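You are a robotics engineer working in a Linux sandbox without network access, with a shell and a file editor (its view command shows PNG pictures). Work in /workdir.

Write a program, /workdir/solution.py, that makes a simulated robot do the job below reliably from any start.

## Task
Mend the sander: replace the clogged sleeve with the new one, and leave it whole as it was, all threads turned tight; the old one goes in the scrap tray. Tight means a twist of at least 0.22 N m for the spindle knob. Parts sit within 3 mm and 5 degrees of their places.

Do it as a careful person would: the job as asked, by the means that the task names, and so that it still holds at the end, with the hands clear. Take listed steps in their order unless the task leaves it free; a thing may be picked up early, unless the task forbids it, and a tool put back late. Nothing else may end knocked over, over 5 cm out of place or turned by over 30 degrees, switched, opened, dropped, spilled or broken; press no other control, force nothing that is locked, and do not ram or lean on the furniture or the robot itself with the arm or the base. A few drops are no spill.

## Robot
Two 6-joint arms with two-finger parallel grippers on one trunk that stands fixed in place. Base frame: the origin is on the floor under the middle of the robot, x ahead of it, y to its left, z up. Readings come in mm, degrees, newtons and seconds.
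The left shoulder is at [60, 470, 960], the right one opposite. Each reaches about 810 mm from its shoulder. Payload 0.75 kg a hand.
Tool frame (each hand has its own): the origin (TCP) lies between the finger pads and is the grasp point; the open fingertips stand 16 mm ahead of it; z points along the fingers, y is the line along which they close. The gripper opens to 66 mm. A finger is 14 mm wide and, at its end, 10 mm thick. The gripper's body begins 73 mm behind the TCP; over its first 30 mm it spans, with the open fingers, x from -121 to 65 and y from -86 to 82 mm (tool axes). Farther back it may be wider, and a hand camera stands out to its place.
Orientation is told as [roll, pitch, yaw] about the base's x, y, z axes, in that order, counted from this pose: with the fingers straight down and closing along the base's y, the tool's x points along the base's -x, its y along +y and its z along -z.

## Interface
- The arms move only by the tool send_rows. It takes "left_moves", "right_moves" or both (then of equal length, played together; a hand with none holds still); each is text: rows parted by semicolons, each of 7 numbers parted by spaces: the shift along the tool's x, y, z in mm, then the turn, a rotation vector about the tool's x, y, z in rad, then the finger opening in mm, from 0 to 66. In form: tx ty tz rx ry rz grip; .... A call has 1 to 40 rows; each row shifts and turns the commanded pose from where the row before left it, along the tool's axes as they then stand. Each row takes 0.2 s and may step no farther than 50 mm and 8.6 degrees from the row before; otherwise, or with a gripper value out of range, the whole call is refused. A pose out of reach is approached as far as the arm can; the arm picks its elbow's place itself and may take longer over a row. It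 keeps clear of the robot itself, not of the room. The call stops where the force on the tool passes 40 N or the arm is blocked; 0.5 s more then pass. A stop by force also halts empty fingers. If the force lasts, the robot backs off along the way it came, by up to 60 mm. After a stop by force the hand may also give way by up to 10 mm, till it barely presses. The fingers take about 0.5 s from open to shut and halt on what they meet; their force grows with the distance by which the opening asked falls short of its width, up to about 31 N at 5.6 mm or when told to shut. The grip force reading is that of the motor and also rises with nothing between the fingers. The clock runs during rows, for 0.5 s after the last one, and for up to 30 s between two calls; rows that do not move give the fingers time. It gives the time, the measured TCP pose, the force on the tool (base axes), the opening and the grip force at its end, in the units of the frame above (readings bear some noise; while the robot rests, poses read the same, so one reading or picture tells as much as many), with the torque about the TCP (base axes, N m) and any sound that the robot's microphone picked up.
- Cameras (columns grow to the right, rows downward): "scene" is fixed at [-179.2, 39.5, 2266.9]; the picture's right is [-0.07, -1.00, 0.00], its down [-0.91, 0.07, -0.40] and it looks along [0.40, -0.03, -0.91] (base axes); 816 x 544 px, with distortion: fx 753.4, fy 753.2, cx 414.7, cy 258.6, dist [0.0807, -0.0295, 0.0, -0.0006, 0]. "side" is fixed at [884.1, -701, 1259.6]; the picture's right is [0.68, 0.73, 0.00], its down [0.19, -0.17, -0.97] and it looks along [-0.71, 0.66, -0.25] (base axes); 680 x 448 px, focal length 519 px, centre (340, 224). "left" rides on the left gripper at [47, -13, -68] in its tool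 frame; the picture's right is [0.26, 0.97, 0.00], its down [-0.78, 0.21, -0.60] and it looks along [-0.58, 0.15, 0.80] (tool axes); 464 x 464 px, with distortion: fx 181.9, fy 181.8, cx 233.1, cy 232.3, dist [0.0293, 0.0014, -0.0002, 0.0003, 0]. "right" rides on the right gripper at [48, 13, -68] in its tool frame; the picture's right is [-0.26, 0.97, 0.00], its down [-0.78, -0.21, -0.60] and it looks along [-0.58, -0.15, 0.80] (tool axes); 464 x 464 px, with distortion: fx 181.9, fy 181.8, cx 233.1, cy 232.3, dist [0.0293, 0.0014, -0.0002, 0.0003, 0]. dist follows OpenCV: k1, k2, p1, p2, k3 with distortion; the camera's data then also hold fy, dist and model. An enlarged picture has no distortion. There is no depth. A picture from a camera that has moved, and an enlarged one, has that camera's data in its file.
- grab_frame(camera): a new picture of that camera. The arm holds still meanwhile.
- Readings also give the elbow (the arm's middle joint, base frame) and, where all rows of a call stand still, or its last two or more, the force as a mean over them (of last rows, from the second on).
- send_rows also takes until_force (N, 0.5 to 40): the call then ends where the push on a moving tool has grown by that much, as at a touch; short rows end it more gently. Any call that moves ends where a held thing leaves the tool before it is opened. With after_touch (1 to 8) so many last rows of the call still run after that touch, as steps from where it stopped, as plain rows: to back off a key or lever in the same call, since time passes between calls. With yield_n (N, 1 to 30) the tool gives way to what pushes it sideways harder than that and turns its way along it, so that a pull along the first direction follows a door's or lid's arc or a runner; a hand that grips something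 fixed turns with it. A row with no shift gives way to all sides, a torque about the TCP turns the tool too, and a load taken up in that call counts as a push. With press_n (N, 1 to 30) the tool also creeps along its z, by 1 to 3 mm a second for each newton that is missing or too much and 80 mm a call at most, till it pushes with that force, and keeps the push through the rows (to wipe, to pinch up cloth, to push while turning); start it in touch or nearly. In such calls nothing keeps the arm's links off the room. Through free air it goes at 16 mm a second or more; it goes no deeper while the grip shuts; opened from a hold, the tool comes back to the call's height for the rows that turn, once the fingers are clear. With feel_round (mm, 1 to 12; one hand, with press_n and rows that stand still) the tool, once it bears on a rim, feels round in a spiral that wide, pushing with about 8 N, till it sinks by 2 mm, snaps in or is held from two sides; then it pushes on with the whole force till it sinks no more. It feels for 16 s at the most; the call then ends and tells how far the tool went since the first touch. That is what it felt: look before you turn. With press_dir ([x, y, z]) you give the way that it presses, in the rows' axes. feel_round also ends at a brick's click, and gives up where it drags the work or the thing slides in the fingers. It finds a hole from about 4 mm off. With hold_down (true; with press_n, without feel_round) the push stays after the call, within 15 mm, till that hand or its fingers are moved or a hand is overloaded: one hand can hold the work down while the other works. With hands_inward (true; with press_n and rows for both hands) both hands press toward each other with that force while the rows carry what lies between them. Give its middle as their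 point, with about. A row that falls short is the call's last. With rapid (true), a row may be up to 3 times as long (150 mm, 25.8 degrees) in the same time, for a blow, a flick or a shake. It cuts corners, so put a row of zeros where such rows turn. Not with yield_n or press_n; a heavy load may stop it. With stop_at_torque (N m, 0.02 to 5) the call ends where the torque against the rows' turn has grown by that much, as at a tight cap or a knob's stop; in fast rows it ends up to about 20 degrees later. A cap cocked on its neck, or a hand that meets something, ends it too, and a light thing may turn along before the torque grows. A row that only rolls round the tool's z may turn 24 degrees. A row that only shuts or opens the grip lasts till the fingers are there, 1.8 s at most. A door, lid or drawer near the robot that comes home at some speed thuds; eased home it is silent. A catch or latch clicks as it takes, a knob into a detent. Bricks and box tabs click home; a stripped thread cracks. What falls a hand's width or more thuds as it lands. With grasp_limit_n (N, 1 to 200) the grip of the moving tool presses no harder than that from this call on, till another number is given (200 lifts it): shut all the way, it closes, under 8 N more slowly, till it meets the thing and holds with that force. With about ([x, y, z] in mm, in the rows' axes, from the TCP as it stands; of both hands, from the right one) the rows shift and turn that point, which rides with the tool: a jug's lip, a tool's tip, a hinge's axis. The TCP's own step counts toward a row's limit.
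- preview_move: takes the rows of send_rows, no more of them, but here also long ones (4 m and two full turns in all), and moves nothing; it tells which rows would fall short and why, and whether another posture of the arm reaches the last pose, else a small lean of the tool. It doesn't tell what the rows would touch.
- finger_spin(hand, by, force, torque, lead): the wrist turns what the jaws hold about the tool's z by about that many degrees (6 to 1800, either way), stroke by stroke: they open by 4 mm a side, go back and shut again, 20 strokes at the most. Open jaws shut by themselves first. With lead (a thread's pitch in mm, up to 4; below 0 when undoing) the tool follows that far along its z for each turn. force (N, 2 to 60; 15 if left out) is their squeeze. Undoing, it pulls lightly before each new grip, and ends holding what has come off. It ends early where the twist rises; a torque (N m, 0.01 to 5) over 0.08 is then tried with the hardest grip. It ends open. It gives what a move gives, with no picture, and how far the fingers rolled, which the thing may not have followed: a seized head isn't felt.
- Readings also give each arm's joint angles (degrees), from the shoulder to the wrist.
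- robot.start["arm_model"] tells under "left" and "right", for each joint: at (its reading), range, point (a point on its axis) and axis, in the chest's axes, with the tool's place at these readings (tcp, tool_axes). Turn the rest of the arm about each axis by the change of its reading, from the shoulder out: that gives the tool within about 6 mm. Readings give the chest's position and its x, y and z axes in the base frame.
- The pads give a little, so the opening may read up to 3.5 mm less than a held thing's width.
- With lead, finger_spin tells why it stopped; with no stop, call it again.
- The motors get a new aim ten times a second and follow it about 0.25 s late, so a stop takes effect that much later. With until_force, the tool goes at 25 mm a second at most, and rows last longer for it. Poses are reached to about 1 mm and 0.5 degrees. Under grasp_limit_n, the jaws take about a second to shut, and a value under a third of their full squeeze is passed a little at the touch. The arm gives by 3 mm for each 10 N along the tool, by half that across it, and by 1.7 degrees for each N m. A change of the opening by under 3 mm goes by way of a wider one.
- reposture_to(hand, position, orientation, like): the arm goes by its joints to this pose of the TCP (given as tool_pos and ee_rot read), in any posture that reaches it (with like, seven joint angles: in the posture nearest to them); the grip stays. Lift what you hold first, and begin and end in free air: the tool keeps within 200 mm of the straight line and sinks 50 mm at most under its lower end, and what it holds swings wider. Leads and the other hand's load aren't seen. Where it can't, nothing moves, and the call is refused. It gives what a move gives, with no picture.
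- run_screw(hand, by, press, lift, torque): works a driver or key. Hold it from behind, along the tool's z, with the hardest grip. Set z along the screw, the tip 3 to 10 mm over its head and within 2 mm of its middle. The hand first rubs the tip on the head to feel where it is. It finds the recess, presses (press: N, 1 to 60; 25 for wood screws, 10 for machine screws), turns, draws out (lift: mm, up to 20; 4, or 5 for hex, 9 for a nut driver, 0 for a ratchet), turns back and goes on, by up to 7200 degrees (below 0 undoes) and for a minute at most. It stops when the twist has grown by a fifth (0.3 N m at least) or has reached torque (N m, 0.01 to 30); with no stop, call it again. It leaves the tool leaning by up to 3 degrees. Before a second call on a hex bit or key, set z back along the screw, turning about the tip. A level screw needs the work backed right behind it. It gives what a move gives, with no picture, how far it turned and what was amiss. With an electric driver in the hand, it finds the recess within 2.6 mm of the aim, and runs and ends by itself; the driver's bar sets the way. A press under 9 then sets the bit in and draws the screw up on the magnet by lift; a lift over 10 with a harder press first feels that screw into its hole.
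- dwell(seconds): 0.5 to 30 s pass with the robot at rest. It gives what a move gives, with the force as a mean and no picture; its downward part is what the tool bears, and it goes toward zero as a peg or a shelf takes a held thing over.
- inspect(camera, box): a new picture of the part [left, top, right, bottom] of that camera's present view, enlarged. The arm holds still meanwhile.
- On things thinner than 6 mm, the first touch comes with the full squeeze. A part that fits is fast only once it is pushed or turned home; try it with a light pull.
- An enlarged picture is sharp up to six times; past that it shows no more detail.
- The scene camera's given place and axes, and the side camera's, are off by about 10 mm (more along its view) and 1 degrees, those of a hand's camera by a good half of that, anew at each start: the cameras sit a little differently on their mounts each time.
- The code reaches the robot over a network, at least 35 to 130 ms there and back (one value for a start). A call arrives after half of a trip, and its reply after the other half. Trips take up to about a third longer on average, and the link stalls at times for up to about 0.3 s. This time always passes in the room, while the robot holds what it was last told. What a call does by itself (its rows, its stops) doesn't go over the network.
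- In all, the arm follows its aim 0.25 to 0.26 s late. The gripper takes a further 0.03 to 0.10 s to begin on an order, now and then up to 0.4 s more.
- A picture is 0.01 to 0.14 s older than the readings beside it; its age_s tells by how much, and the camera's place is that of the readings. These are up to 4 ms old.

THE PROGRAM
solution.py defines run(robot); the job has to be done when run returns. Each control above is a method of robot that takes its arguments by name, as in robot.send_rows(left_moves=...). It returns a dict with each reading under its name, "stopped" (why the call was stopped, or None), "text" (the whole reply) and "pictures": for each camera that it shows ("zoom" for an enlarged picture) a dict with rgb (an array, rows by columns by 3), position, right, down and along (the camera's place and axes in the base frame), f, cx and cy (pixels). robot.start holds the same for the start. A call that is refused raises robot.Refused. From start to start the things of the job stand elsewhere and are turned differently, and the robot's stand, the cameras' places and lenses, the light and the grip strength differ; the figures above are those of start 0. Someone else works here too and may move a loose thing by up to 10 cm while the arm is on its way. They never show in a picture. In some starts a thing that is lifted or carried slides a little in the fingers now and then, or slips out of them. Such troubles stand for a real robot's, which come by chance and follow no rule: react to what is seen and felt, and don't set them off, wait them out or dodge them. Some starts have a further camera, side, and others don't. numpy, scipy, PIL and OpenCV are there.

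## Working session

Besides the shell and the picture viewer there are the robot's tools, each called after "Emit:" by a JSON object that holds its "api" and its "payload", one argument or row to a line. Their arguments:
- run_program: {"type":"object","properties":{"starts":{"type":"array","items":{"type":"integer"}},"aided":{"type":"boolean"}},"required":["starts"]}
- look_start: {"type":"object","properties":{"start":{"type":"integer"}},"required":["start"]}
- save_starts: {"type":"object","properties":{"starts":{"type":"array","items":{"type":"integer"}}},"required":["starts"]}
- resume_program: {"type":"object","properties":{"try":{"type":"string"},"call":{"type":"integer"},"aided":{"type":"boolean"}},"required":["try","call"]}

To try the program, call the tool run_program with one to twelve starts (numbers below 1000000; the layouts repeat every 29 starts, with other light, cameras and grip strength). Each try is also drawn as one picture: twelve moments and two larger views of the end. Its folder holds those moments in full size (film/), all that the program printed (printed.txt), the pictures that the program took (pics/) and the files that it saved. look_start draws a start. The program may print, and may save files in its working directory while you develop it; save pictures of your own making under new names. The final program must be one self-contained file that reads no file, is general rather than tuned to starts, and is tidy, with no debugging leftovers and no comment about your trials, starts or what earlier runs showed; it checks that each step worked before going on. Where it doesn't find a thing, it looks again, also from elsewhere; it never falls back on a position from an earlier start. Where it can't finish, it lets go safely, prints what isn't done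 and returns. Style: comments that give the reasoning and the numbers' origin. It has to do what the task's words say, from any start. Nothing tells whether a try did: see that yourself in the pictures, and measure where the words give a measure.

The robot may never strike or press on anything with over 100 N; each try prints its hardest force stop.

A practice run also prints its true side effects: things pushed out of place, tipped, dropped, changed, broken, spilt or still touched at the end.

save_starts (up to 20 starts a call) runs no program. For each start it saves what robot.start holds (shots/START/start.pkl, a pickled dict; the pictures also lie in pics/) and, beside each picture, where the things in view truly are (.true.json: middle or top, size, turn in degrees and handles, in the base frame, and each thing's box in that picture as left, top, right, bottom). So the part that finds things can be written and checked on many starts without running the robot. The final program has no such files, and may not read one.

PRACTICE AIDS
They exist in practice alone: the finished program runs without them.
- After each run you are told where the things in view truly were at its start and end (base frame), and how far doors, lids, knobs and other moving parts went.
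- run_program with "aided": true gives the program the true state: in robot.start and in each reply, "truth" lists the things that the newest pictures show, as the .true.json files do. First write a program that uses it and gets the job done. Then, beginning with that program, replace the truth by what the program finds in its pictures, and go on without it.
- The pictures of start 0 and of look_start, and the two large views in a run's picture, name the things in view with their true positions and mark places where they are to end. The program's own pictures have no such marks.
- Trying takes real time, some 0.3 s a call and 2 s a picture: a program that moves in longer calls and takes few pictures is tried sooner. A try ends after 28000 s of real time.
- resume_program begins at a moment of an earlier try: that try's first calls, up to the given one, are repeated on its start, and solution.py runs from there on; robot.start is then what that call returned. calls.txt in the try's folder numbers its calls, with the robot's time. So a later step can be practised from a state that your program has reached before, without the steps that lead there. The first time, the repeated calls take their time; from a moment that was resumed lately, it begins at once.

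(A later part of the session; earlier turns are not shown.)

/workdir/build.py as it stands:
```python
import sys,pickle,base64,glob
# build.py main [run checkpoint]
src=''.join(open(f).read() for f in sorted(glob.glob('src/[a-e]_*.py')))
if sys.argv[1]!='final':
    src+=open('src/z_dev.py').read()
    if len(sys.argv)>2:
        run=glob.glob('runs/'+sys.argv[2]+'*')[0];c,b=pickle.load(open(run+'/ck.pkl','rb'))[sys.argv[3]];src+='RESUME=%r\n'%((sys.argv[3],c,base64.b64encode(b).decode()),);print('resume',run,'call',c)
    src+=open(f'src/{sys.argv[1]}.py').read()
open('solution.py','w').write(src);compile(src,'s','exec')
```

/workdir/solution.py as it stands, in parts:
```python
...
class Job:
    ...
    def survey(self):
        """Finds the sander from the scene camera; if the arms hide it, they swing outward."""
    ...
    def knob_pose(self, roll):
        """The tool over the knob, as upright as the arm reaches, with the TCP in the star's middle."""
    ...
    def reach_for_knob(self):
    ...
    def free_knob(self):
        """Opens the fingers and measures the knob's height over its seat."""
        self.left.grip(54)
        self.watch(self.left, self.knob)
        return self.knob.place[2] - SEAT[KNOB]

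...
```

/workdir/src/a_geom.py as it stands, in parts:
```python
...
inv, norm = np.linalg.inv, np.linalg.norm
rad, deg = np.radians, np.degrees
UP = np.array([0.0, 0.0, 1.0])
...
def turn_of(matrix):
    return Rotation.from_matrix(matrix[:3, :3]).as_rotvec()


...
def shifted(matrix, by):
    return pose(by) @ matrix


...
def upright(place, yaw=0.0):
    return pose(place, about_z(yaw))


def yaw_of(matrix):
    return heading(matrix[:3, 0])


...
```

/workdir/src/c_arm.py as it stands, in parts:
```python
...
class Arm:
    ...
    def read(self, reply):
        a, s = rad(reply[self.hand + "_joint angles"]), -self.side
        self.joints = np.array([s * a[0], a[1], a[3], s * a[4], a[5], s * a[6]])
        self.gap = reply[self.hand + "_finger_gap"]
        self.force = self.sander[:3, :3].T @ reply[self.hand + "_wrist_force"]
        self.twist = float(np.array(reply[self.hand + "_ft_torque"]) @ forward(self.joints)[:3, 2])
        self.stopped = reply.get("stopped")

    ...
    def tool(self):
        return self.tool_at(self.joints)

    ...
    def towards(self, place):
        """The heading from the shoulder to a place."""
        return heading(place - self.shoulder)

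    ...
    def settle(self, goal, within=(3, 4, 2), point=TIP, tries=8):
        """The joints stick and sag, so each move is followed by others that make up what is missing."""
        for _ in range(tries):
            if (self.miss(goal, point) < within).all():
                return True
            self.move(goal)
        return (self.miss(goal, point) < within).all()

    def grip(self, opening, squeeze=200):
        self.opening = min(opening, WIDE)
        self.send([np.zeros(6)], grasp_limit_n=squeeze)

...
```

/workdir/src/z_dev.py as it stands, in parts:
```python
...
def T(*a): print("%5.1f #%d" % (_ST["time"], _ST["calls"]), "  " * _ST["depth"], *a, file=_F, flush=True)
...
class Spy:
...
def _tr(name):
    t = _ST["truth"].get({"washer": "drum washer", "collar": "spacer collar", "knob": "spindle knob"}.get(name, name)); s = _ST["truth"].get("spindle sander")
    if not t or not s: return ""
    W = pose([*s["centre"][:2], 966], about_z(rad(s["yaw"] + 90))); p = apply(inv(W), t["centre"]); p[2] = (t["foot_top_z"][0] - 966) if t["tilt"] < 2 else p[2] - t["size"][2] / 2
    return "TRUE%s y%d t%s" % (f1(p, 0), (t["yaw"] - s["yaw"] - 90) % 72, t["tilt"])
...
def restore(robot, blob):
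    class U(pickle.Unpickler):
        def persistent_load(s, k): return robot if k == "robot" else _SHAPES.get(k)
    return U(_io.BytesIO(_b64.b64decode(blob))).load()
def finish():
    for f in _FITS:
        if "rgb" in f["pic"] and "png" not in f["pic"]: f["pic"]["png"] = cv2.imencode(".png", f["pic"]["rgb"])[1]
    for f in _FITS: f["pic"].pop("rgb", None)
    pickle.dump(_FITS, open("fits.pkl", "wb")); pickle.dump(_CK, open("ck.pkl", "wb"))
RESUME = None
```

```bash
cd /workdir && ls runs/019_start0; cat runs/019_start0/printed.txt | head; grep -v "sight True" runs/019_start0/trace.txt | cut -c1-170 | awk '/CHECKPOINT look/,/CHECKPOINT unscrew/'; grep -v "sight True" runs/019_start0/trace.txt | cut -c1-170 | awk '/CHECKPOINT bk/,/CHECKPOINT end/'
```

```text
calls.txt
ck.pkl
film
film.png
fits.pkl
pics
printed.txt
solution.py
trace.txt
done
  0.0 #0  CHECKPOINT look zero [0.0,0.0,0.0,0.0,0.0,0.0] [0.0,0.0,0.0,0.0,0.0,0.0]
  0.0 #2  find_tray n=1 [138.2,-364.1,-74.0]
  0.0 #4  search n=2 new sleeve [174.0,-139.6,-82.9] y71 l0.6 TRUE[174,-138,-78] y65 t0
  0.0 #4  CHECKPOINT unscrew zero [0.0,0.0,0.0,0.0,0.0,0.0] [0.0,0.0,0.0,0.0,0.0,0.0]
516.0 #506  CHECKPOINT bk zero [0.0,0.3,-0.8,-0.9,3.7,2.5] [0.0,-0.0,-2.5,-0.5,0.6,-1.9]
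516.0 #506  plan left cost 3.9 heading -61 (-33) tilt 26
516.0 #506  REST right
516.0 #506  PICK knob left
516.0 #506    plan left cost 3.9 heading -61 (-33) tilt 26
517.8 #507    settle True n=1 [0.9,0.6,0.0] tip[1.0,-1.4,132.1] gap 37.9/0 F[-0,1,-1] tw0.02 q[-49,-3,88,1,65,-3]
519.2 #508    settle True n=1 [3.9,2.1,0.2] tip[10.4,69.6,134.5] gap 37.9/0 F[3,-1,1] tw0.02 q[-32,-7,91,-15,71,35]
522.3 #510    settle True n=2 [0.5,2.0,0.7] tip[6.4,70.9,46.5] gap 37.9/0 F[-2,1,1] tw0.00 q[-33,-7,109,-17,54,40]
523.9 #511    grip tip[5.6,69.7,46.5] gap 55.7/0 F[-2,1,-1] tw-0.03 q[-33,-7,109,-17,54,40]
523.9 #513    spot True 0.98/93 d[-0.2,-0.2,0.0][-0.0,-0.1,0.1] knob [6.6,71.1,-0.1] y28 l0.1 TRUE[6,72,0] y30 t0
523.9 #513    plan left cost 3.8 heading -61 (-33) tilt 26
526.4 #514    settle True n=1 [2.5,1.7,0.3] tip[8.0,69.1,36.2] gap 55.7/0 F[-0,1,1] tw0.01 q[-33,-6,109,-16,53,39]
527.2 #515    settle True n=1 [1.2,0.1,0.5] tip[5.4,71.2,26.6] gap 55.7/0 F[0,-0,1] tw0.04 q[-33,-6,110,-17,52,40]
527.2 #517    spot True 1.00/95 d[-0.0,-0.2,-1.5][-0.3,-0.6,0.1] knob [6.4,70.9,-1.6] y29 l0.6 TRUE[6,72,0] y30 t0
533.7 #523    settle True n=6 [1.0,0.8,0.3] tip[5.6,71.5,8.3] gap 55.7/0 F[1,-1,-1] tw0.03 q[-33,-5,113,-17,49,41]
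540.2 #529    settle True n=6 [0.3,0.2,0.2] tip[6.1,70.8,5.3] gap 55.7/0 F[-2,1,-0] tw0.02 q[-33,-5,113,-17,48,41]
541.7 #530    grip tip[6.9,70.3,5.7] gap 37.6/30 F[-1,1,-0] tw-0.03 q[-33,-5,113,-17,48,41]
544.8 #533    rise n=3 tip[6.6,69.9,27.2] gap 37.6/31 F[2,0,-2] tw-0.05 q[-33,-6,110,-16,52,40]
544.8 #535    check_grasp True 0.95/96 d[0.3,0.1,0.7][-0.3,-0.2,-0.5] knob [6.9,70.4,21.7] y28 l0.8 TRUE[6,71,22] y30 t0
544.8 #535  THREAD_ON left
547.0 #536    settle True n=1 [2.9,2.1,0.6] tip[9.4,68.1,134.4] gap 37.6/31 F[-0,-0,-2] tw0.05 q[-34,-7,91,-13,71,33]
548.7 #537    settle True n=1 [2.8,4.8,0.5] tip[-1.5,1.8,141.3] gap 37.6/31 F[-2,1,-3] tw-0.01 q[-49,-2,84,2,70,-3]
549.8 #538    settle True n=1 [0.7,2.3,0.5] tip[-0.1,0.2,138.8] gap 37.6/31 F[-0,1,-0] tw0.02 q[-50,-2,84,3,70,-4]
549.8 #540    check_grasp True 0.93/93 d[0.0,-0.0,-0.1][0.1,-0.0,0.2] knob [-0.2,-1.7,133.2] y49 l0.5 TRUE[0,-1,133] y50 t0
552.9 #543    settle True n=3 [0.8,1.9,0.2] tip[-0.4,-0.1,129.7] gap 37.6/31 F[1,-1,0] tw-0.00 q[-49,-3,87,2,67,-3]
552.9 #545    check_grasp True 0.94/94 d[0.0,0.0,-0.0][-0.0,-0.0,-0.1] knob [-0.8,0.9,122.7] y48 l0.2 TRUE[-0,2,122] y49 t0
556.9 #549    settle True n=4 [0.7,0.1,0.1] tip[0.2,0.5,125.5] gap 37.6/31 F[1,-1,1] tw-0.03 q[-49,-3,88,2,66,-3]
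556.9 #551    check_grasp True 0.93/94 d[0.0,-0.0,0.0][0.0,0.0,0.1] knob [0.1,0.5,118.9] y48 l0.1 TRUE[1,1,118] y49 t0
559.9 #556    check_grasp True 0.94/94 d[0.0,0.0,-0.0][0.0,-0.0,-0.0] knob [-1.1,0.2,114.4] y48 l0.2 TRUE[-1,1,114] y49 t0
562.2 #558    feel_in True n=7 at[-0.9,-0.6,109.8] tip[-0.6,-0.8,116.5] gap 37.6/31 F[2,-2,1] tw0.04 q[-49,-3,90,2,65,-3]
563.9 #560    lower n=2 107.9 at[-0.5,-0.9,107.9] tip[-0.2,-1.1,114.5] gap 37.6/31 F[1,-2,5] tw0.09 q[-49,-3,90,2,64,-3]
563.9 #562    check_grasp True 0.95/97 d[0.1,-0.0,-0.0][-0.0,0.3,0.0] knob [-0.1,-0.4,108.0] y48 l0.1 TRUE[0,0,107] y49 t0
566.3 #563    grip tip[-0.6,1.0,113.8] gap 55.8/0 F[-1,1,-0] tw0.01 q[-49,-3,90,2,65,-4]
566.3 #563    settle True n=0 [1.8,2.8,0.6] tip[-0.6,1.0,113.8] gap 55.8/0 F[-1,1,-0] tw0.01 q[-49,-3,90,2,65,-4]
568.6 #565    rise n=2 tip[-0.3,-1.0,147.7] gap 55.8/0 F[-1,2,-2] tw0.01 q[-49,-2,83,2,70,-3]
568.6 #567    spot True 1.00/94 d[0.6,-0.4,0.4][0.0,0.2,0.1] knob [0.1,-0.7,107.8] y48 l0.2 TRUE[0,0,107] y49 t0
568.6 #567  CHECKPOINT tight zero [0.0,0.3,-0.8,-0.9,3.6,2.6] [0.0,-0.0,-2.5,-0.5,0.6,-1.9]
568.6 #567  TIGHTEN
568.6 #567    REST right
570.3 #568    settle True n=1 [1.4,0.9,0.4] tip[-0.5,-1.3,150.7] gap 55.8/0 F[-2,2,-3] tw0.05 q[-49,3,74,1,81,-3]
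571.2 #569    grip tip[-0.6,-1.2,151.2] gap 55.8/0 F[-3,2,-2] tw0.02 q[-49,3,74,1,81,-3]
571.2 #571    spot True 0.98/95 d[0.2,-0.1,-0.1][-0.0,0.3,-0.1] knob [0.1,-0.8,107.7] y48 l0.3 TRUE[0,0,107] y49 t0
573.8 #573    settle True n=2 [1.1,0.6,0.3] tip[1.0,-0.4,125.1] gap 55.8/0 F[-2,2,-1] tw0.00 q[-49,7,73,1,85,-3]
573.8 #575    spot True 0.98/95 d[-0.0,0.1,0.1][-0.1,0.3,-0.1] knob [0.1,-0.6,107.8] y48 l0.3 TRUE[0,0,107] y49 t0
577.4 #578    settle True n=3 [0.7,1.1,0.2] tip[-2.0,1.7,104.9] gap 55.8/0 F[-2,3,-2] tw0.01 q[-49,16,64,1,97,-3]
577.4 #580    spot True 0.98/95 d[0.2,-0.1,-0.1][-0.0,0.3,0.3] knob [0.1,-0.8,107.7] y48 l0.3 TRUE[0,0,107] y49 t0
583.6 #585    settle True n=4 [0.9,0.7,0.3] tip[0.9,-4.2,103.0] gap 55.8/0 F[-0,0,-2] tw0.01 q[-49,16,64,1,96,-147]
585.1 #586    grip tip[1.1,-4.4,103.5] gap 37.5/31 F[1,-2,0] tw-0.01 q[-49,16,64,1,96,-147]
589.8 #588    stroke 287 tip[3.5,-1.7,103.5] gap 37.8/31 F[2,-2,5] tw-0.06 q[-49,15,65,1,95,141]
590.9 #589    grip tip[3.3,-1.6,102.9] gap 53.6/0 F[2,-2,2] tw-0.02 q[-49,15,65,1,95,142]
590.9 #591    spot True 0.98/95 d[0.2,0.1,-0.0][-0.4,0.2,0.2] knob [0.0,-0.7,106.7] y49 l0.4 TRUE[0,0,106] y50 t0
594.8 #592    settle True n=0 [1.0,1.0,1.1] tip[2.0,-2.9,101.7] gap 53.6/0 F[2,-1,0] tw0.00 q[-49,15,66,1,95,-147]
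596.4 #593    grip tip[1.4,-2.8,102.5] gap 37.9/31 F[-0,-1,-1] tw0.01 q[-49,15,66,1,96,-147]
601.8 #595    stroke 287 tip[3.9,-0.6,101.2] gap 37.9/31 F[4,-4,7] tw-0.09 q[-49,14,67,1,94,140]
602.8 #596    grip tip[4.5,1.8,99.1] gap 53.5/0 F[2,-1,2] tw0.05 q[-48,14,67,1,94,141]
602.8 #598    spot True 0.96/92 d[0.4,0.1,-0.0][-0.4,0.3,-0.3] knob [-0.2,-0.7,105.7] y50 l0.5 TRUE[0,0,106] y50 t0
607.6 #600    settle True n=1 [0.9,0.8,0.6] tip[0.4,-2.4,102.4] gap 53.5/0 F[-3,2,-2] tw0.02 q[-48,15,65,0,96,-148]
609.1 #601    grip tip[0.2,-2.7,102.5] gap 37.5/31 F[-2,2,0] tw-0.03 q[-48,15,65,0,96,-148]
612.9 #602    stroke 287 tip[1.4,-1.0,101.5] gap 37.6/31 F[-2,0,1] tw-0.05 q[-48,15,65,-0,96,140]
614.0 #603    grip tip[2.7,-0.1,101.5] gap 53.9/0 F[0,0,1] tw-0.02 q[-48,15,65,-0,96,140]
614.0 #605    spot True 0.95/91 d[0.0,0.1,0.0][-0.4,0.2,-0.2] knob [-0.2,-0.7,104.7] y50 l0.4 TRUE[0,0,105] y51 t0
617.8 #606    settle True n=0 [1.5,0.9,0.4] tip[-0.7,-3.2,101.5] gap 53.9/0 F[-1,1,-2] tw-0.02 q[-48,15,65,-0,96,-148]
619.4 #607    grip tip[0.3,-2.5,102.0] gap 37.9/31 F[0,0,-0] tw0.01 q[-48,15,65,-0,96,-148]
623.2 #608    stroke 287 tip[1.0,-1.3,101.0] gap 37.9/32 F[-2,1,-1] tw-0.06 q[-49,15,65,0,96,139]
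624.2 #609    grip tip[1.7,0.0,101.0] gap 53.6/0 F[-1,0,-2] tw-0.00 q[-48,15,65,0,96,140]
624.2 #611    spot True 0.96/92 d[-0.2,0.1,-0.0][-0.3,0.1,0.3] knob [0.1,-0.7,103.7] y51 l0.3 TRUE[0,0,104] y51 t0
629.0 #613    settle True n=1 [1.2,0.2,0.3] tip[2.0,-3.7,99.4] gap 53.6/0 F[2,-2,1] tw0.03 q[-48,15,65,0,96,-148]
630.1 #614    grip tip[1.0,-4.3,98.9] gap 37.9/31 F[1,-2,4] tw0.02 q[-48,15,66,-0,96,-148]
633.9 #615    stroke 287 tip[3.4,-1.1,97.6] gap 37.9/31 F[3,-2,1] tw-0.05 q[-48,15,66,-0,95,139]
635.0 #616    grip tip[3.9,-0.6,97.6] gap 53.9/0 F[1,-2,1] tw-0.02 q[-48,15,66,0,95,139]
635.0 #618    spot True 0.98/94 d[0.3,0.2,-0.1][-0.4,0.2,0.6] knob [-0.2,-0.8,102.6] y52 l0.4 TRUE[0,0,103] y53 t0
639.1 #619    settle True n=0 [0.9,1.6,0.5] tip[0.5,-4.0,100.2] gap 53.9/0 F[2,-1,0] tw0.01 q[-48,15,66,-0,95,-149]
640.2 #620    grip tip[1.0,-3.5,100.2] gap 37.6/31 F[2,-0,3] tw0.01 q[-48,15,66,-0,95,-150]
644.0 #621    stroke 288 tip[2.6,-1.5,99.2] gap 37.8/30 F[-0,-1,2] tw-0.02 q[-49,15,66,-0,95,138]
645.0 #622    grip tip[2.6,-1.5,99.2] gap 53.5/0 F[2,-1,1] tw-0.03 q[-49,15,66,-0,95,138]
645.0 #624    spot True 0.97/94 d[-0.0,0.1,0.1][-0.4,0.2,-0.1] knob [-0.1,-0.8,101.7] y53 l0.4 TRUE[0,0,102] y53 t0
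649.4 #625    settle True n=0 [0.7,2.0,0.4] tip[0.3,-3.1,99.7] gap 53.5/0 F[0,-1,1] tw-0.01 q[-48,15,66,-0,95,-150]
651.0 #626    grip tip[0.9,-2.6,99.2] gap 37.7/31 F[2,-1,4] tw0.07 q[-48,15,66,-0,95,-150]
672.5 #629    stroke 287 tip[2.2,-0.9,98.2] gap 37.8/31 F[-0,-1,-2] tw-0.05 q[-49,15,66,-0,95,137]
673.5 #630    grip tip[3.2,0.3,98.2] gap 53.9/0 F[1,-1,-0] tw-0.05 q[-48,15,66,-0,95,138]
673.5 #632    spot True 0.95/91 d[-0.3,0.1,0.0][-0.3,-0.0,0.1] knob [0.2,-0.7,100.7] y54 l0.3 TRUE[0,0,101] y54 t0
677.7 #633    settle True n=0 [0.4,2.3,0.1] tip[1.4,-3.2,99.0] gap 53.9/0 F[3,-2,2] tw0.03 q[-48,15,66,-0,95,-151]
679.2 #634    grip tip[0.9,-3.2,98.7] gap 37.8/31 F[2,-2,5] tw0.00 q[-48,15,66,-0,95,-151]
694.6 #636    STOP stopped in row 20 (left hand): the torque grew by the amount asked; the commanded pose is now the measured one
694.6 #636    stroke 176 tip[-0.9,1.2,98.0] gap 37.8/31 F[2,-0,3] tw0.06 q[-48,15,66,-0,95,25]
695.4 #637    stroke 0 tip[-0.9,1.2,98.0] gap 37.8/31 F[-1,2,-1] tw-0.13 q[-48,15,66,-0,95,25]
697.0 #638    stroke 1 tip[-0.5,1.4,97.7] gap 37.8/31 F[-3,2,0] tw-0.16 q[-48,15,66,-0,95,26]
698.0 #639    stroke 1 tip[-0.9,1.4,97.7] gap 37.8/31 F[-1,1,0] tw-0.21 q[-48,15,66,-0,95,27]
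698.9 #640    stroke 1 tip[-0.8,1.4,97.5] gap 37.8/31 F[-2,2,-0] tw-0.23 q[-48,15,66,-0,95,29]
699.7 #641    stroke 1 tip[-0.7,1.4,97.5] gap 37.8/31 F[-3,2,0] tw-0.25 q[-48,15,66,-0,95,30]
700.5 #642    stroke 1 tip[-0.7,1.5,98.0] gap 37.8/31 F[-3,4,0] tw-0.31 q[-48,15,66,-0,95,31]
701.3 #643    stroke 1 tip[-0.6,1.4,97.8] gap 37.8/31 F[-4,2,-0] tw-0.33 q[-48,15,66,-0,95,32]
702.2 #644    stroke 1 tip[-0.5,1.4,97.8] gap 37.8/31 F[-2,2,1] tw-0.33 q[-48,15,66,-0,95,34]
703.0 #645    stroke 2 tip[-0.4,1.4,97.8] gap 37.8/31 F[-3,1,0] tw-0.36 q[-48,15,66,-0,95,35]
703.9 #646    stroke 2 tip[-0.0,1.2,97.8] gap 37.8/31 F[-1,1,4] tw-0.32 q[-48,15,66,-0,95,37]
704.8 #647    stroke 1 tip[0.1,1.2,97.5] gap 37.8/31 F[-2,0,2] tw-0.35 q[-48,16,66,-0,95,38]
705.6 #648    stroke 2 tip[-0.0,0.9,97.5] gap 37.5/31 F[-2,0,0] tw-0.34 q[-48,16,66,-0,95,40]
706.5 #649    stroke 2 tip[-0.1,0.1,97.5] gap 37.7/31 F[1,-1,4] tw-0.31 q[-49,16,66,-0,95,41]
707.3 #650    stroke 2 tip[-0.0,-0.4,97.5] gap 37.4/30 F[2,-2,4] tw-0.24 q[-49,16,66,-0,95,43]
708.3 #651    grip tip[0.2,-0.0,98.3] gap 54.5/0 F[-0,2,-1] tw0.01 q[-49,15,66,-0,95,45]
708.3 #653    spot True 0.95/93 d[0.2,0.1,-0.0][-0.3,0.2,6.0] knob [0.2,-0.9,100.0] y10 l0.3 TRUE[0,0,100] y10 t0
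712.8 #656    settle True n=2 [0.5,1.7,0.3] tip[-0.0,-0.5,134.3] gap 54.5/0 F[2,-2,0] tw-0.03 q[-49,2,78,1,78,-2]
712.8 #656  CHECKPOINT end zero [0.0,0.2,-0.5,-0.7,3.5,2.3] [0.0,-0.0,-2.5,-0.5,0.6,-1.9]
```

View /workdir/runs/019_start0/film.png

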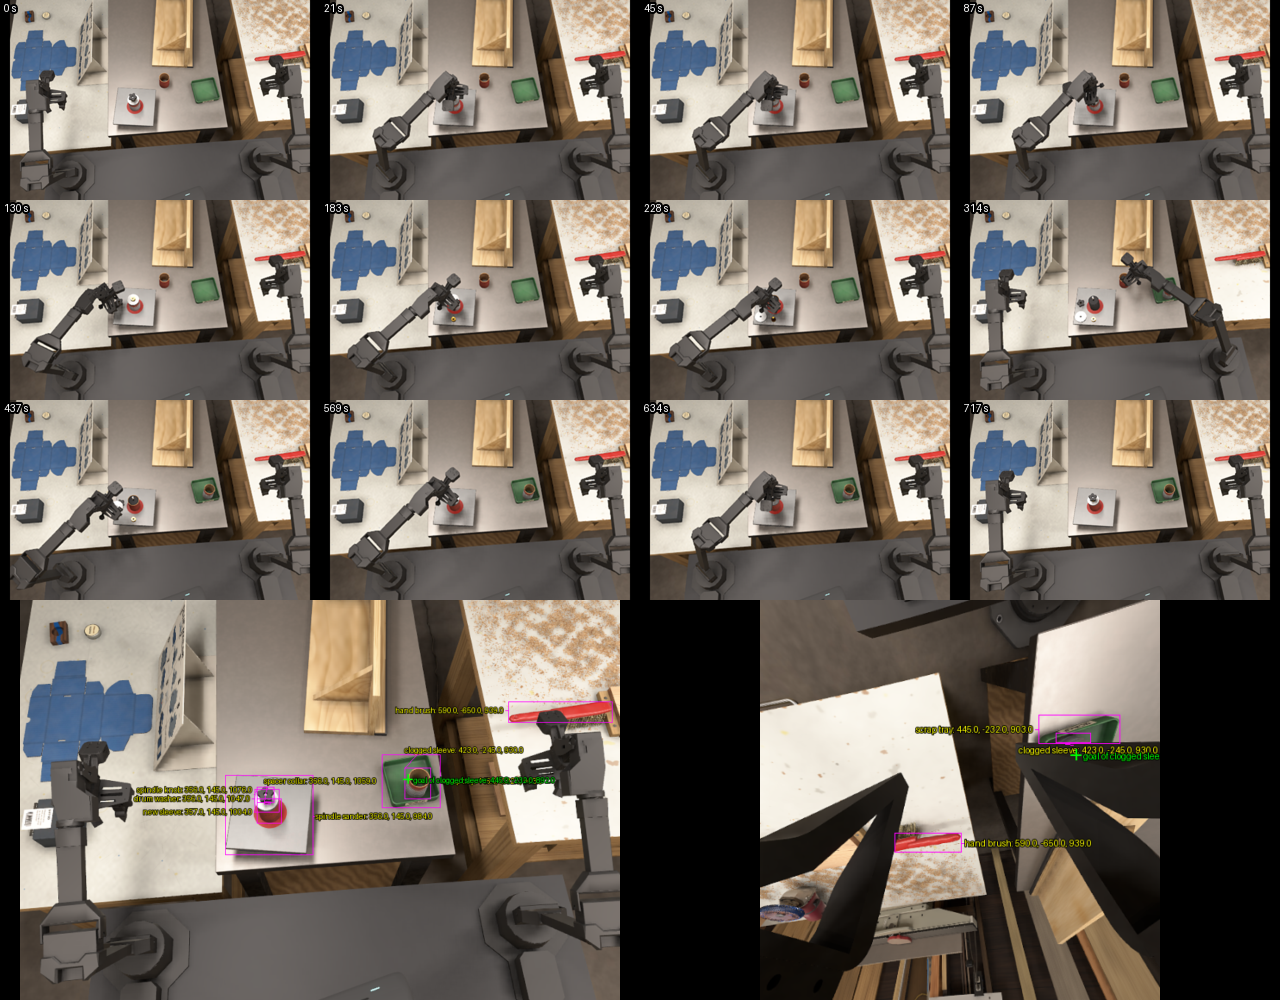

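```bash
cd /workdir && cat > src/x1.py <<'E'
def run(robot):
    robot=Spy(robot)
    job=restore(robot,RESUME[2]);_ST['calls']=RESUME[1]
    arm=job.left
    try:
        job.reach_for_knob()
        T(_ST['truth']['spindle knob'])
        def attempt(phase,dz,sign,n=14):
            roll=0+(deg(arm.towards([0,0,0])-yaw_of(job.knob.pose))+90+18)%36-18+phase
            arm.roll(roll - deg(turn_of(inv(job.knob_pose(0)) @ arm.tool @ upright([0, 0, 0], -arm.joints[5]))[2] + arm.joints[5]))
            arm.settle(shifted(job.knob_pose(roll),UP*dz),(1,1.5,1.5),np.zeros(3),6)
            y0=deg(yaw_of(job.knob.pose));q0=deg(arm.joints[5])
            arm.grip(0);out=["%.1f:%.2f/%.1f"%(deg(arm.joints[5])-q0,arm.twist,arm.gap)]
            for k in range(n):
                arm.roll(2*sign);out.append("%.0f:%.2f/%.1f"%(deg(arm.joints[5])-q0,arm.twist,arm.gap))
            job.free_knob()
            T("RES phase",phase,"dz",dz,"tcpz %.1f"%arm.tool[2,3]," ".join(out),"knob turned %.1f"%((y0-deg(yaw_of(job.knob.pose))+36)%72-36),_tr('knob'))
        for phase in (0,9,18,27): attempt(phase,0,1)
        attempt(0,-4,1);attempt(0,5,1)
        attempt(0,0,-1,20)
        attempt(0,0,1,26)
        r=robot.finger_spin(hand='left',by=60,force=30,torque=0.5,lead=1.25);arm.read(r);T("RES",r['text'])
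    except Exception as e: T(_tb.format_exc());print(repr(e))
    finish()
E
python build.py x1 019 end
```

```text
resume runs/019_start0 call 656
```

Emit:
{"api": "resume_program", "payload": {
  "try": "019_start0",
  "call": 656,
  "aided": true
}}

```text
start 0: the program ran to its end; ended at 715 s after 5 calls; force stops 1, the hardest at 40 N; side effects: none; picture: runs/020_start0/film.png
truly, at the start (base frame, mm): spindle sander middle [357.0, 145.0, 984.0], turned -98.0 degrees; new sleeve middle [510.0, -16.0, 926.0], turned -87.0 degrees; drum washer middle [357.0, 145.0, 1047.0], turned -98.0 degrees; spacer collar middle [357.0, 145.0, 1059.0], turned -98.0 degrees; spindle knob middle [357.0, 145.0, 1076.0], turned -98.0 degrees; clogged sleeve middle [357.0, 145.0, 1004.0], turned -98.0 degrees; tray top [445.0, -232.0, 892.0], turned -83.0 degrees; scrap tray middle [445.0, -232.0, 903.0], turned -83.0 degrees; hand brush middle [590.0, -650.0, 939.0], turned -85.0 degrees
truly, at the end (base frame, mm): spindle sander middle [360.0, 147.0, 984.0], turned -96.0 degrees; new sleeve middle [360.0, 147.0, 1004.0], turned -60.0 degrees; drum washer middle [428.0, -242.0, 972.0], turned -123.0 degrees; spacer collar middle [288.0, 153.0, 973.0], turned -74.0 degrees; spindle knob middle [374.0, 216.0, 976.0], turned -53.0 degrees; clogged sleeve middle [424.0, -244.0, 930.0], turned -127.0 degrees; tray top [445.0, -232.0, 892.0], turned -83.0 degrees; scrap tray middle [445.0, -232.0, 903.0], turned -83.0 degrees; hand brush middle [590.0, -650.0, 939.0], turned -85.0 degrees
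Refused('row 3 steps farther than a row can; nothing moved')
```

```bash
cd /workdir && python - <<'E'
s=open('src/x1.py').read()
s=s.replace("job=restore(robot,RESUME[2]);_ST['calls']=RESUME[1]","job=Job(robot);job.survey()")
s=s.replace("        for phase in (0,9,18,27): attempt(phase,0,1)\n","        attempt(0,0,-1,20);attempt(0,0,1,30)\n        for phase in (9,18,27): attempt(phase,0,1)\n")
open('src/x1.py','w').write(s)
E
python build.py x1
```

```text
(no output)
```

Emit:
{"api": "run_program", "payload": {
  "starts": [0,2],
  "aided": true
}}

```text
start 0: the program ran to its end; ended at 246 s after 258 calls; force stops 0; side effects: none; picture: runs/021_start0/film.png
truly, at the start (base frame, mm): spindle sander middle [357.0, 145.0, 984.0], turned -98.0 degrees; new sleeve middle [510.0, -16.0, 926.0], turned -87.0 degrees; drum washer middle [357.0, 145.0, 1047.0], turned -98.0 degrees; spacer collar middle [357.0, 145.0, 1059.0], turned -98.0 degrees; spindle knob middle [357.0, 145.0, 1076.0], turned -98.0 degrees; clogged sleeve middle [357.0, 145.0, 1004.0], turned -98.0 degrees; tray top [445.0, -232.0, 892.0], turned -83.0 degrees; scrap tray middle [445.0, -232.0, 903.0], turned -83.0 degrees; hand brush middle [590.0, -650.0, 939.0], turned -85.0 degrees
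truly, at the end (base frame, mm): spindle sander middle [357.0, 146.0, 984.0], turned -99.0 degrees; new sleeve middle [510.0, -16.0, 926.0], turned -87.0 degrees; drum washer middle [357.0, 146.0, 1047.0], turned -99.0 degrees; spacer collar middle [357.0, 146.0, 1059.0], turned -100.0 degrees; spindle knob middle [357.0, 146.0, 1076.0], turned -148.0 degrees; clogged sleeve middle [356.0, 146.0, 1004.0], turned -99.0 degrees; tray top [445.0, -232.0, 892.0], turned -83.0 degrees; scrap tray middle [445.0, -232.0, 903.0], turned -83.0 degrees; hand brush middle [590.0, -650.0, 939.0], turned -85.0 degrees

start 2: the program ran to its end; ended at 238 s after 263 calls; force stops 0; side effects: none; picture: runs/021_start2/film.png
truly, at the start (base frame, mm): spindle sander middle [419.0, 104.0, 984.0], turned -90.0 degrees; new sleeve middle [447.0, -105.0, 926.0], turned 51.0 degrees; drum washer middle [419.0, 104.0, 1047.0], turned -90.0 degrees; spacer collar middle [419.0, 104.0, 1059.0], turned -90.0 degrees; spindle knob middle [419.0, 104.0, 1076.0], turned -90.0 degrees; clogged sleeve middle [419.0, 104.0, 1004.0], turned -90.0 degrees; tray top [332.0, -250.0, 892.0], turned -116.0 degrees; scrap tray middle [332.0, -250.0, 903.0], turned -116.0 degrees; hand brush middle [540.0, -700.0, 939.0], turned -85.0 degrees
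truly, at the end (base frame, mm): spindle sander middle [418.0, 105.0, 984.0], turned -91.0 degrees; new sleeve middle [447.0, -105.0, 926.0], turned 51.0 degrees; drum washer middle [418.0, 105.0, 1047.0], turned -91.0 degrees; spacer collar middle [418.0, 105.0, 1059.0], turned -92.0 degrees; spindle knob middle [418.0, 105.0, 1076.0], turned -136.0 degrees; clogged sleeve middle [418.0, 105.0, 1004.0], turned -91.0 degrees; tray top [332.0, -250.0, 892.0], turned -116.0 degrees; scrap tray middle [332.0, -250.0, 903.0], turned -116.0 degrees; hand brush middle [540.0, -700.0, 939.0], turned -85.0 degrees
```

```bash
cd /workdir && for r in 0 2; do grep -A8 "RES\|'name'" runs/021_start$r/trace.txt | grep -v "settle\|sight\|spot\|grip t" | cut -c1-700; grep -m1 "gap 3" runs/021_start$r/trace.txt; done
```

```text
  0.0 #1  REST right
  6.5 #3  take_bearings mount[45.1,-16.4,-62.9] zero[-0.6,0.3,0.7,-0.5,1.4,0.7]
--
 16.4 #14  {'name': 'spindle knob', 'centre': [357.0, 145.0, 1076.0], 'size': [39.0, 37.0, 20.0], 'yaw': -98.0, 'tilt': 0, 'foot_top_z': [1066.0, 1086.0]}
 43.6 #45  RES phase 0 dz 0 tcpz 114.0 0.0:0.00/37.6 -1:0.07/37.6 -3:0.08/37.6 -6:0.10/37.6 -8:0.09/37.6 -10:0.10/37.6 -12:0.08/37.6 -14:0.09/37.6 -16:0.07/37.6 -18:0.05/37.7 -20:0.06/37.7 -22:0.08/37.7 -24:0.03/37.7 -26:0.03/37.7 -28:0.00/37.7 -30:0.03/37.7 -32:0.07/37.7 -34:0.03/37.7 -36:0.06/37.7 -38:0.05/37.7 -40:0.06/37.7 knob turned 32.5 TRUE[0,0,100] y22 t0
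 73.5 #80  RES phase 0 dz 0 tcpz 114.5 0.2:-0.06/37.6 2:-0.05/37.6 4:-0.07/37.6 6:-0.05/37.6 8:-0.02/37.6 10:-0.08/37.6 12:-0.07/37.6 14:-0.06/37.6 16:-0.07/37.6 18:-0.04/37.6 20:-0.05/37.6 22:-0.05/37.6 24:-0.10/37.6 26:-0.10/37.9 28:-0.06/37.9 30:-0.09/37.9 32:-0.11/37.9 33:-0.09/37.9 36:-0.13/37.9 37:-0.12/37.9 39:-0.12/37.9 42:-0.15/37.9 43:-0.17/37.9 45:-0.17/37.9 47:-0.16/37.9 49:-0.20/37.9 51:-0.22/37.9 52:-0.26/37.9 54:-0.31/37.9 56:-0.33/37.9 58:-0.30/37.9 knob turned -14.0 TRUE[0,0,100] y36 t0
 97.9 #105  RES phase 9 dz 0 tcpz 109.8 0.1:0.00/37.4 1:-0.21/37.4 3:-0.21/37.3 6:-0.01/36.7 7:-0.10/36.4 8:-0.32/36.4 9:-0.36/36.3 11:-0.37/36.3 13:-0.42/36.3 15:-0.44/36.3 17:-0.55/36.3 18:-0.56/36.2 20:-0.61/36.2 22:-0.61/36.2 24:-0.64/36.2 knob turned 14.4 TRUE[0,0,100] y22 t0
116.3 #126  RES phase 18 dz 0 tcpz 111.8 0.1:0.05/35.8 0:-0.24/35.8 0:-0.54/35.8 1:-0.71/35.8 3:-0.73/35.9 5:-0.76/35.9 6:-0.81/35.9 8:-0.86/35.9 10:-0.87/35.9 12:-0.87/35.9 14:-0.90/35.9 16:-0.98/36.2 19:-0.81/36.3 21:-0.76/36.9 23:-0.77/37.1 knob turned 13.4 TRUE[0,0,100] y8 t0
136.4 #150  RES phase 27 dz 0 tcpz 113.8 0.0:0.01/37.0 0:-0.27/37.0 0:-0.58/37.0 2:-0.61/37.1 4:-0.52/37.6 6:-0.50/37.5 9:-0.48/37.6 11:-0.43/37.6 13:-0.35/37.4 16:-0.31/37.4 18:-0.24/37.3 21:-0.17/37.2 23:-0.16/36.8 25:-0.10/36.2 26:-0.33/36.2 knob turned 1.0 TRUE[0,0,100] y7 t0
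159.7 #175  RES phase 0 dz -4 tcpz 110.3 -0.1:0.03/37.6 0:-0.24/37.6 1:-0.37/37.6 3:-0.38/37.8 6:-0.28/37.4 8:-0.25/37.4 10:-0.22/36.9 13:-0.14/36.7 15:-0.08/36.5 16:-0.24/36.4 17:-0.38/36.3 18:-0.53/36.3 19:-0.68/36.0 21:-0.81/36.2 23:-0.74/36.3 knob turned 0.9 TRUE[0,0,100] y6 t0
178.1 #195  RES phase 0 dz 5 tcpz 117.7 -0.1:0.01/37.7 0:-0.19/37.7 0:-0.46/37.7 3:-0.38/37.6 5:-0.35/37.6 8:-0.26/37.3 10:-0.16/37.4 12:-0.19/36.8 15:-0.06/36.7 16:-0.26/36.3 17:-0.34/36.1 18:-0.58/35.9 19:-0.68/36.0 20:-0.80/36.0 21:-0.93/36.1 knob turned 1.2 TRUE[0,0,100] y5 t0
204.6 #226  RES phase 0 dz 0 tcpz 113.1 0.0:0.00/37.9 0:0.19/37.9 -1:0.40/37.9 -3:0.32/37.6 -6:0.31/37.5 -8:0.24/37.0 -11:0.18/36.9 -13:0.05/36.7 -15:0.06/36.3 -16:0.27/36.3 -17:0.39/36.2 -18:0.51/36.2 -19:0.66/36.2 -21:0.77/36.3 -23:0.71/36.5 -25:0.63/36.9 -28:0.58/37.2 -30:0.60/37.3 -32:0.55/37.3 -34:0.56/37.7 -36:0.49/37.7 knob turned -3.4 TRUE[0,0,100] y8 t0
232.2 #257  RES phase 0 dz 0 tcpz 113.5 0.2:-0.02/37.7 0:-0.24/37.7 1:-0.43/37.7 4:-0.40/37.6 6:-0.30/37.3 8:-0.21/37.5 10:-0.23/37.4 13:-0.15/37.1 16:-0.09/36.5 17:-0.19/36.5 18:-0.35/36.4 19:-0.52/36.4 20:-0.71/35.9 21:-0.82/35.9 22:-0.87/36.4 26:-0.65/36.5 28:-0.58/37.1 30:-0.59/37.3 32:-0.54/37.6 35:-0.53/37.6 37:-0.50/37.6 39:-0.40/37.7 42:-0.40/37.6 44:-0.33/37.3 46:-0.30/37.1 49:-0.25/37.1 51:-0.17/36.8 knob turned 2.5 TRUE[0,0,100] y6 t0
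246.2 #258  STOP the twist at the wrist rose to the torque asked for
246.2 #258  RES time: 246.2
left_tool_pos: [353.8, 135.0, 1080.1]
left_ee_rot: [3.4, -1.3, -110.9]
left_wrist_force: [1.9, -1.2, 1.3]
left_mean force: [1.25, -1.18, 1.7]
left_ft_torque: [0.03, 0.06, 0.0]
left_finger_gap: 56.1
left_grip_force: 0.2
left_joint angles: [48.9, 15.4, 0.0, 65.7, -0.3, 95.3, -62.0]
 25.3 #22  grip tip[-2.6,1.9,98.1] gap 37.6/31 F[-1,-0,0] tw0.00 q[-49,15,66,1,95,-7]
  0.0 #1  REST right
  6.2 #3  take_bearings mount[46.4,-12.0,-72.7] zero[0.3,0.2,0.3,-0.1,-0.3,-0.9]
--
 18.7 #17  {'name': 'spindle knob', 'centre': [419.0, 104.0, 1076.0], 'size': [39.0, 37.0, 20.0], 'yaw': -90.0, 'tilt': 0, 'foot_top_z': [1066.0, 1086.0]}
 39.6 #42  RES phase 0 dz 0 tcpz 115.5 -0.1:0.08/37.7 -1:0.13/37.7 -4:0.11/37.7 -5:0.11/37.7 -8:0.05/37.7 -9:0.05/37.7 -12:0.12/37.7 -14:0.03/37.7 -16:0.06/37.7 -18:0.02/37.7 -20:0.06/37.7 -22:0.04/37.7 -24:0.04/37.7 -26:0.07/37.7 -28:0.08/37.7 -30:0.03/37.7 -32:0.08/37.7 -34:0.07/37.7 -36:0.02/37.7 -38:0.07/37.8 -40:0.05/37.8 knob turned 31.8 TRUE[0,0,100] y22 t0
 71.3 #80  RES phase 0 dz 0 tcpz 109.4 0.0:0.04/37.7 1:-0.04/37.7 3:-0.02/37.7 5:-0.04/37.7 7:-0.03/37.7 9:-0.04/37.7 12:-0.03/37.8 14:-0.04/37.8 16:-0.00/37.8 17:-0.09/37.8 19:-0.06/37.8 21:-0.06/37.8 23:-0.05/37.8 25:-0.06/37.8 27:-0.06/37.8 29:-0.09/37.8 31:-0.12/37.8 33:-0.11/37.8 35:-0.14/37.8 37:-0.11/37.8 39:-0.16/37.8 41:-0.16/37.8 43:-0.14/37.8 45:-0.14/37.8 47:-0.19/37.8 48:-0.18/37.8 50:-0.21/37.8 52:-0.22/37.8 54:-0.28/37.8 56:-0.29/37.8 58:-0.33/37.8 knob turned -16.0 TRUE[0,0,100] y37 t0
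 91.0 #104  RES phase 9 dz 0 tcpz 114.2 0.0:0.05/37.1 1:-0.11/37.2 3:-0.10/36.6 6:-0.02/36.4 6:-0.22/36.5 8:-0.32/36.4 9:-0.34/36.4 11:-0.39/36.4 13:-0.42/36.4 15:-0.46/36.1 16:-0.50/36.1 18:-0.52/36.1 20:-0.60/36.1 22:-0.59/36.1 23:-0.65/36.1 knob turned 15.5 TRUE[0,0,100] y22 t0
111.9 #128  RES phase 18 dz 0 tcpz 115.6 -0.1:-0.03/36.1 -0:-0.26/36.1 0:-0.58/36.1 1:-0.69/36.1 3:-0.74/36.1 5:-0.78/36.1 6:-0.80/36.1 8:-0.82/36.1 10:-0.86/36.1 12:-0.90/36.1 13:-0.98/36.1 15:-0.97/36.1 18:-0.80/36.5 20:-0.80/36.7 23:-0.72/37.1 knob turned 14.1 TRUE[0,0,100] y8 t0
132.9 #153  RES phase 27 dz 0 tcpz 113.4 -0.1:0.02/37.3 0:-0.29/37.3 0:-0.54/37.3 2:-0.55/37.4 5:-0.45/37.6 7:-0.44/37.6 9:-0.41/37.8 11:-0.36/37.8 14:-0.28/37.8 16:-0.26/37.7 18:-0.23/37.4 21:-0.09/36.8 24:-0.06/36.7 25:-0.14/36.3 26:-0.31/36.2 knob turned 1.4 TRUE[0,0,100] y7 t0
151.8 #175  RES phase 0 dz -4 tcpz 109.9 0.0:0.05/37.7 0:-0.27/37.7 2:-0.34/37.7 4:-0.33/37.8 6:-0.20/37.7 9:-0.19/37.7 11:-0.07/37.2 13:-0.03/36.7 16:-0.04/36.4 16:-0.25/36.5 17:-0.45/36.5 18:-0.58/36.5 19:-0.75/36.5 21:-0.76/36.9 23:-0.75/37.0 knob turned 1.1 TRUE[-0,0,100] y7 t0
172.7 #200  RES phase 0 dz 5 tcpz 110.7 -0.1:-0.01/38.0 0:-0.31/38.0 1:-0.36/38.0 4:-0.31/37.9 5:-0.29/37.7 8:-0.16/37.5 11:-0.11/37.6 13:-0.04/37.1 16:-0.02/36.7 17:-0.16/36.4 17:-0.37/36.4 18:-0.53/36.4 19:-0.71/36.4 20:-0.82/36.4 23:-0.73/36.6 knob turned 0.1 TRUE[0,0,100] y5 t0
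195.6 #227  RES phase 0 dz 0 tcpz 114.3 0.0:-0.04/37.6 -0:0.21/37.6 -1:0.38/37.6 -3:0.38/37.6 -6:0.29/37.5 -8:0.21/37.4 -10:0.19/37.2 -13:0.12/36.8 -15:0.04/36.4 -16:0.22/36.3 -17:0.35/36.2 -19:0.50/36.2 -20:0.63/36.2 -21:0.78/36.2 -22:0.90/36.4 -24:0.83/36.5 -27:0.72/36.1 -29:0.79/36.7 -31:0.75/36.7 -33:0.72/36.7 -35:0.65/36.7 knob turned -12.8 TRUE[0,0,100] y18 t0
224.8 #262  RES phase 0 dz 0 tcpz 111.1 0.0:0.01/37.8 0:-0.24/37.8 1:-0.42/37.8 3:-0.35/37.7 6:-0.29/37.7 8:-0.20/37.3 11:-0.14/37.0 12:-0.14/36.8 15:-0.07/36.3 16:-0.23/36.6 17:-0.38/36.5 18:-0.50/36.5 19:-0.68/36.5 21:-0.77/36.6 22:-0.78/36.6 25:-0.64/36.7 27:-0.67/36.7 30:-0.65/37.0 31:-0.62/37.3 34:-0.56/37.5 36:-0.51/37.4 38:-0.52/37.6 41:-0.46/37.4 43:-0.38/37.8 45:-0.35/37.8 48:-0.34/37.5 50:-0.26/37.2 knob turned 5.1 TRUE[0,0,100] y13 t0
237.7 #263  STOP the twist at the wrist rose to the torque asked for
237.7 #263  RES time: 237.7
left_tool_pos: [418.3, 104.0, 1079.1]
left_ee_rot: [1.2, -1.6, -102.1]
left_wrist_force: [1.9, -0.8, 1.1]
left_mean force: [0.95, -1.19, 1.57]
left_ft_torque: [0.06, 0.04, 0.03]
left_finger_gap: 57.2
left_grip_force: 0.0
left_joint angles: [45.4, 37.0, 0.0, 30.8, 0.7, 110.4, -56.5]
 21.9 #19  grip tip[-1.5,2.2,96.5] gap 37.7/32 F[5,-5,1] tw0.08 q[-45,36,33,-0,109,-7]
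```

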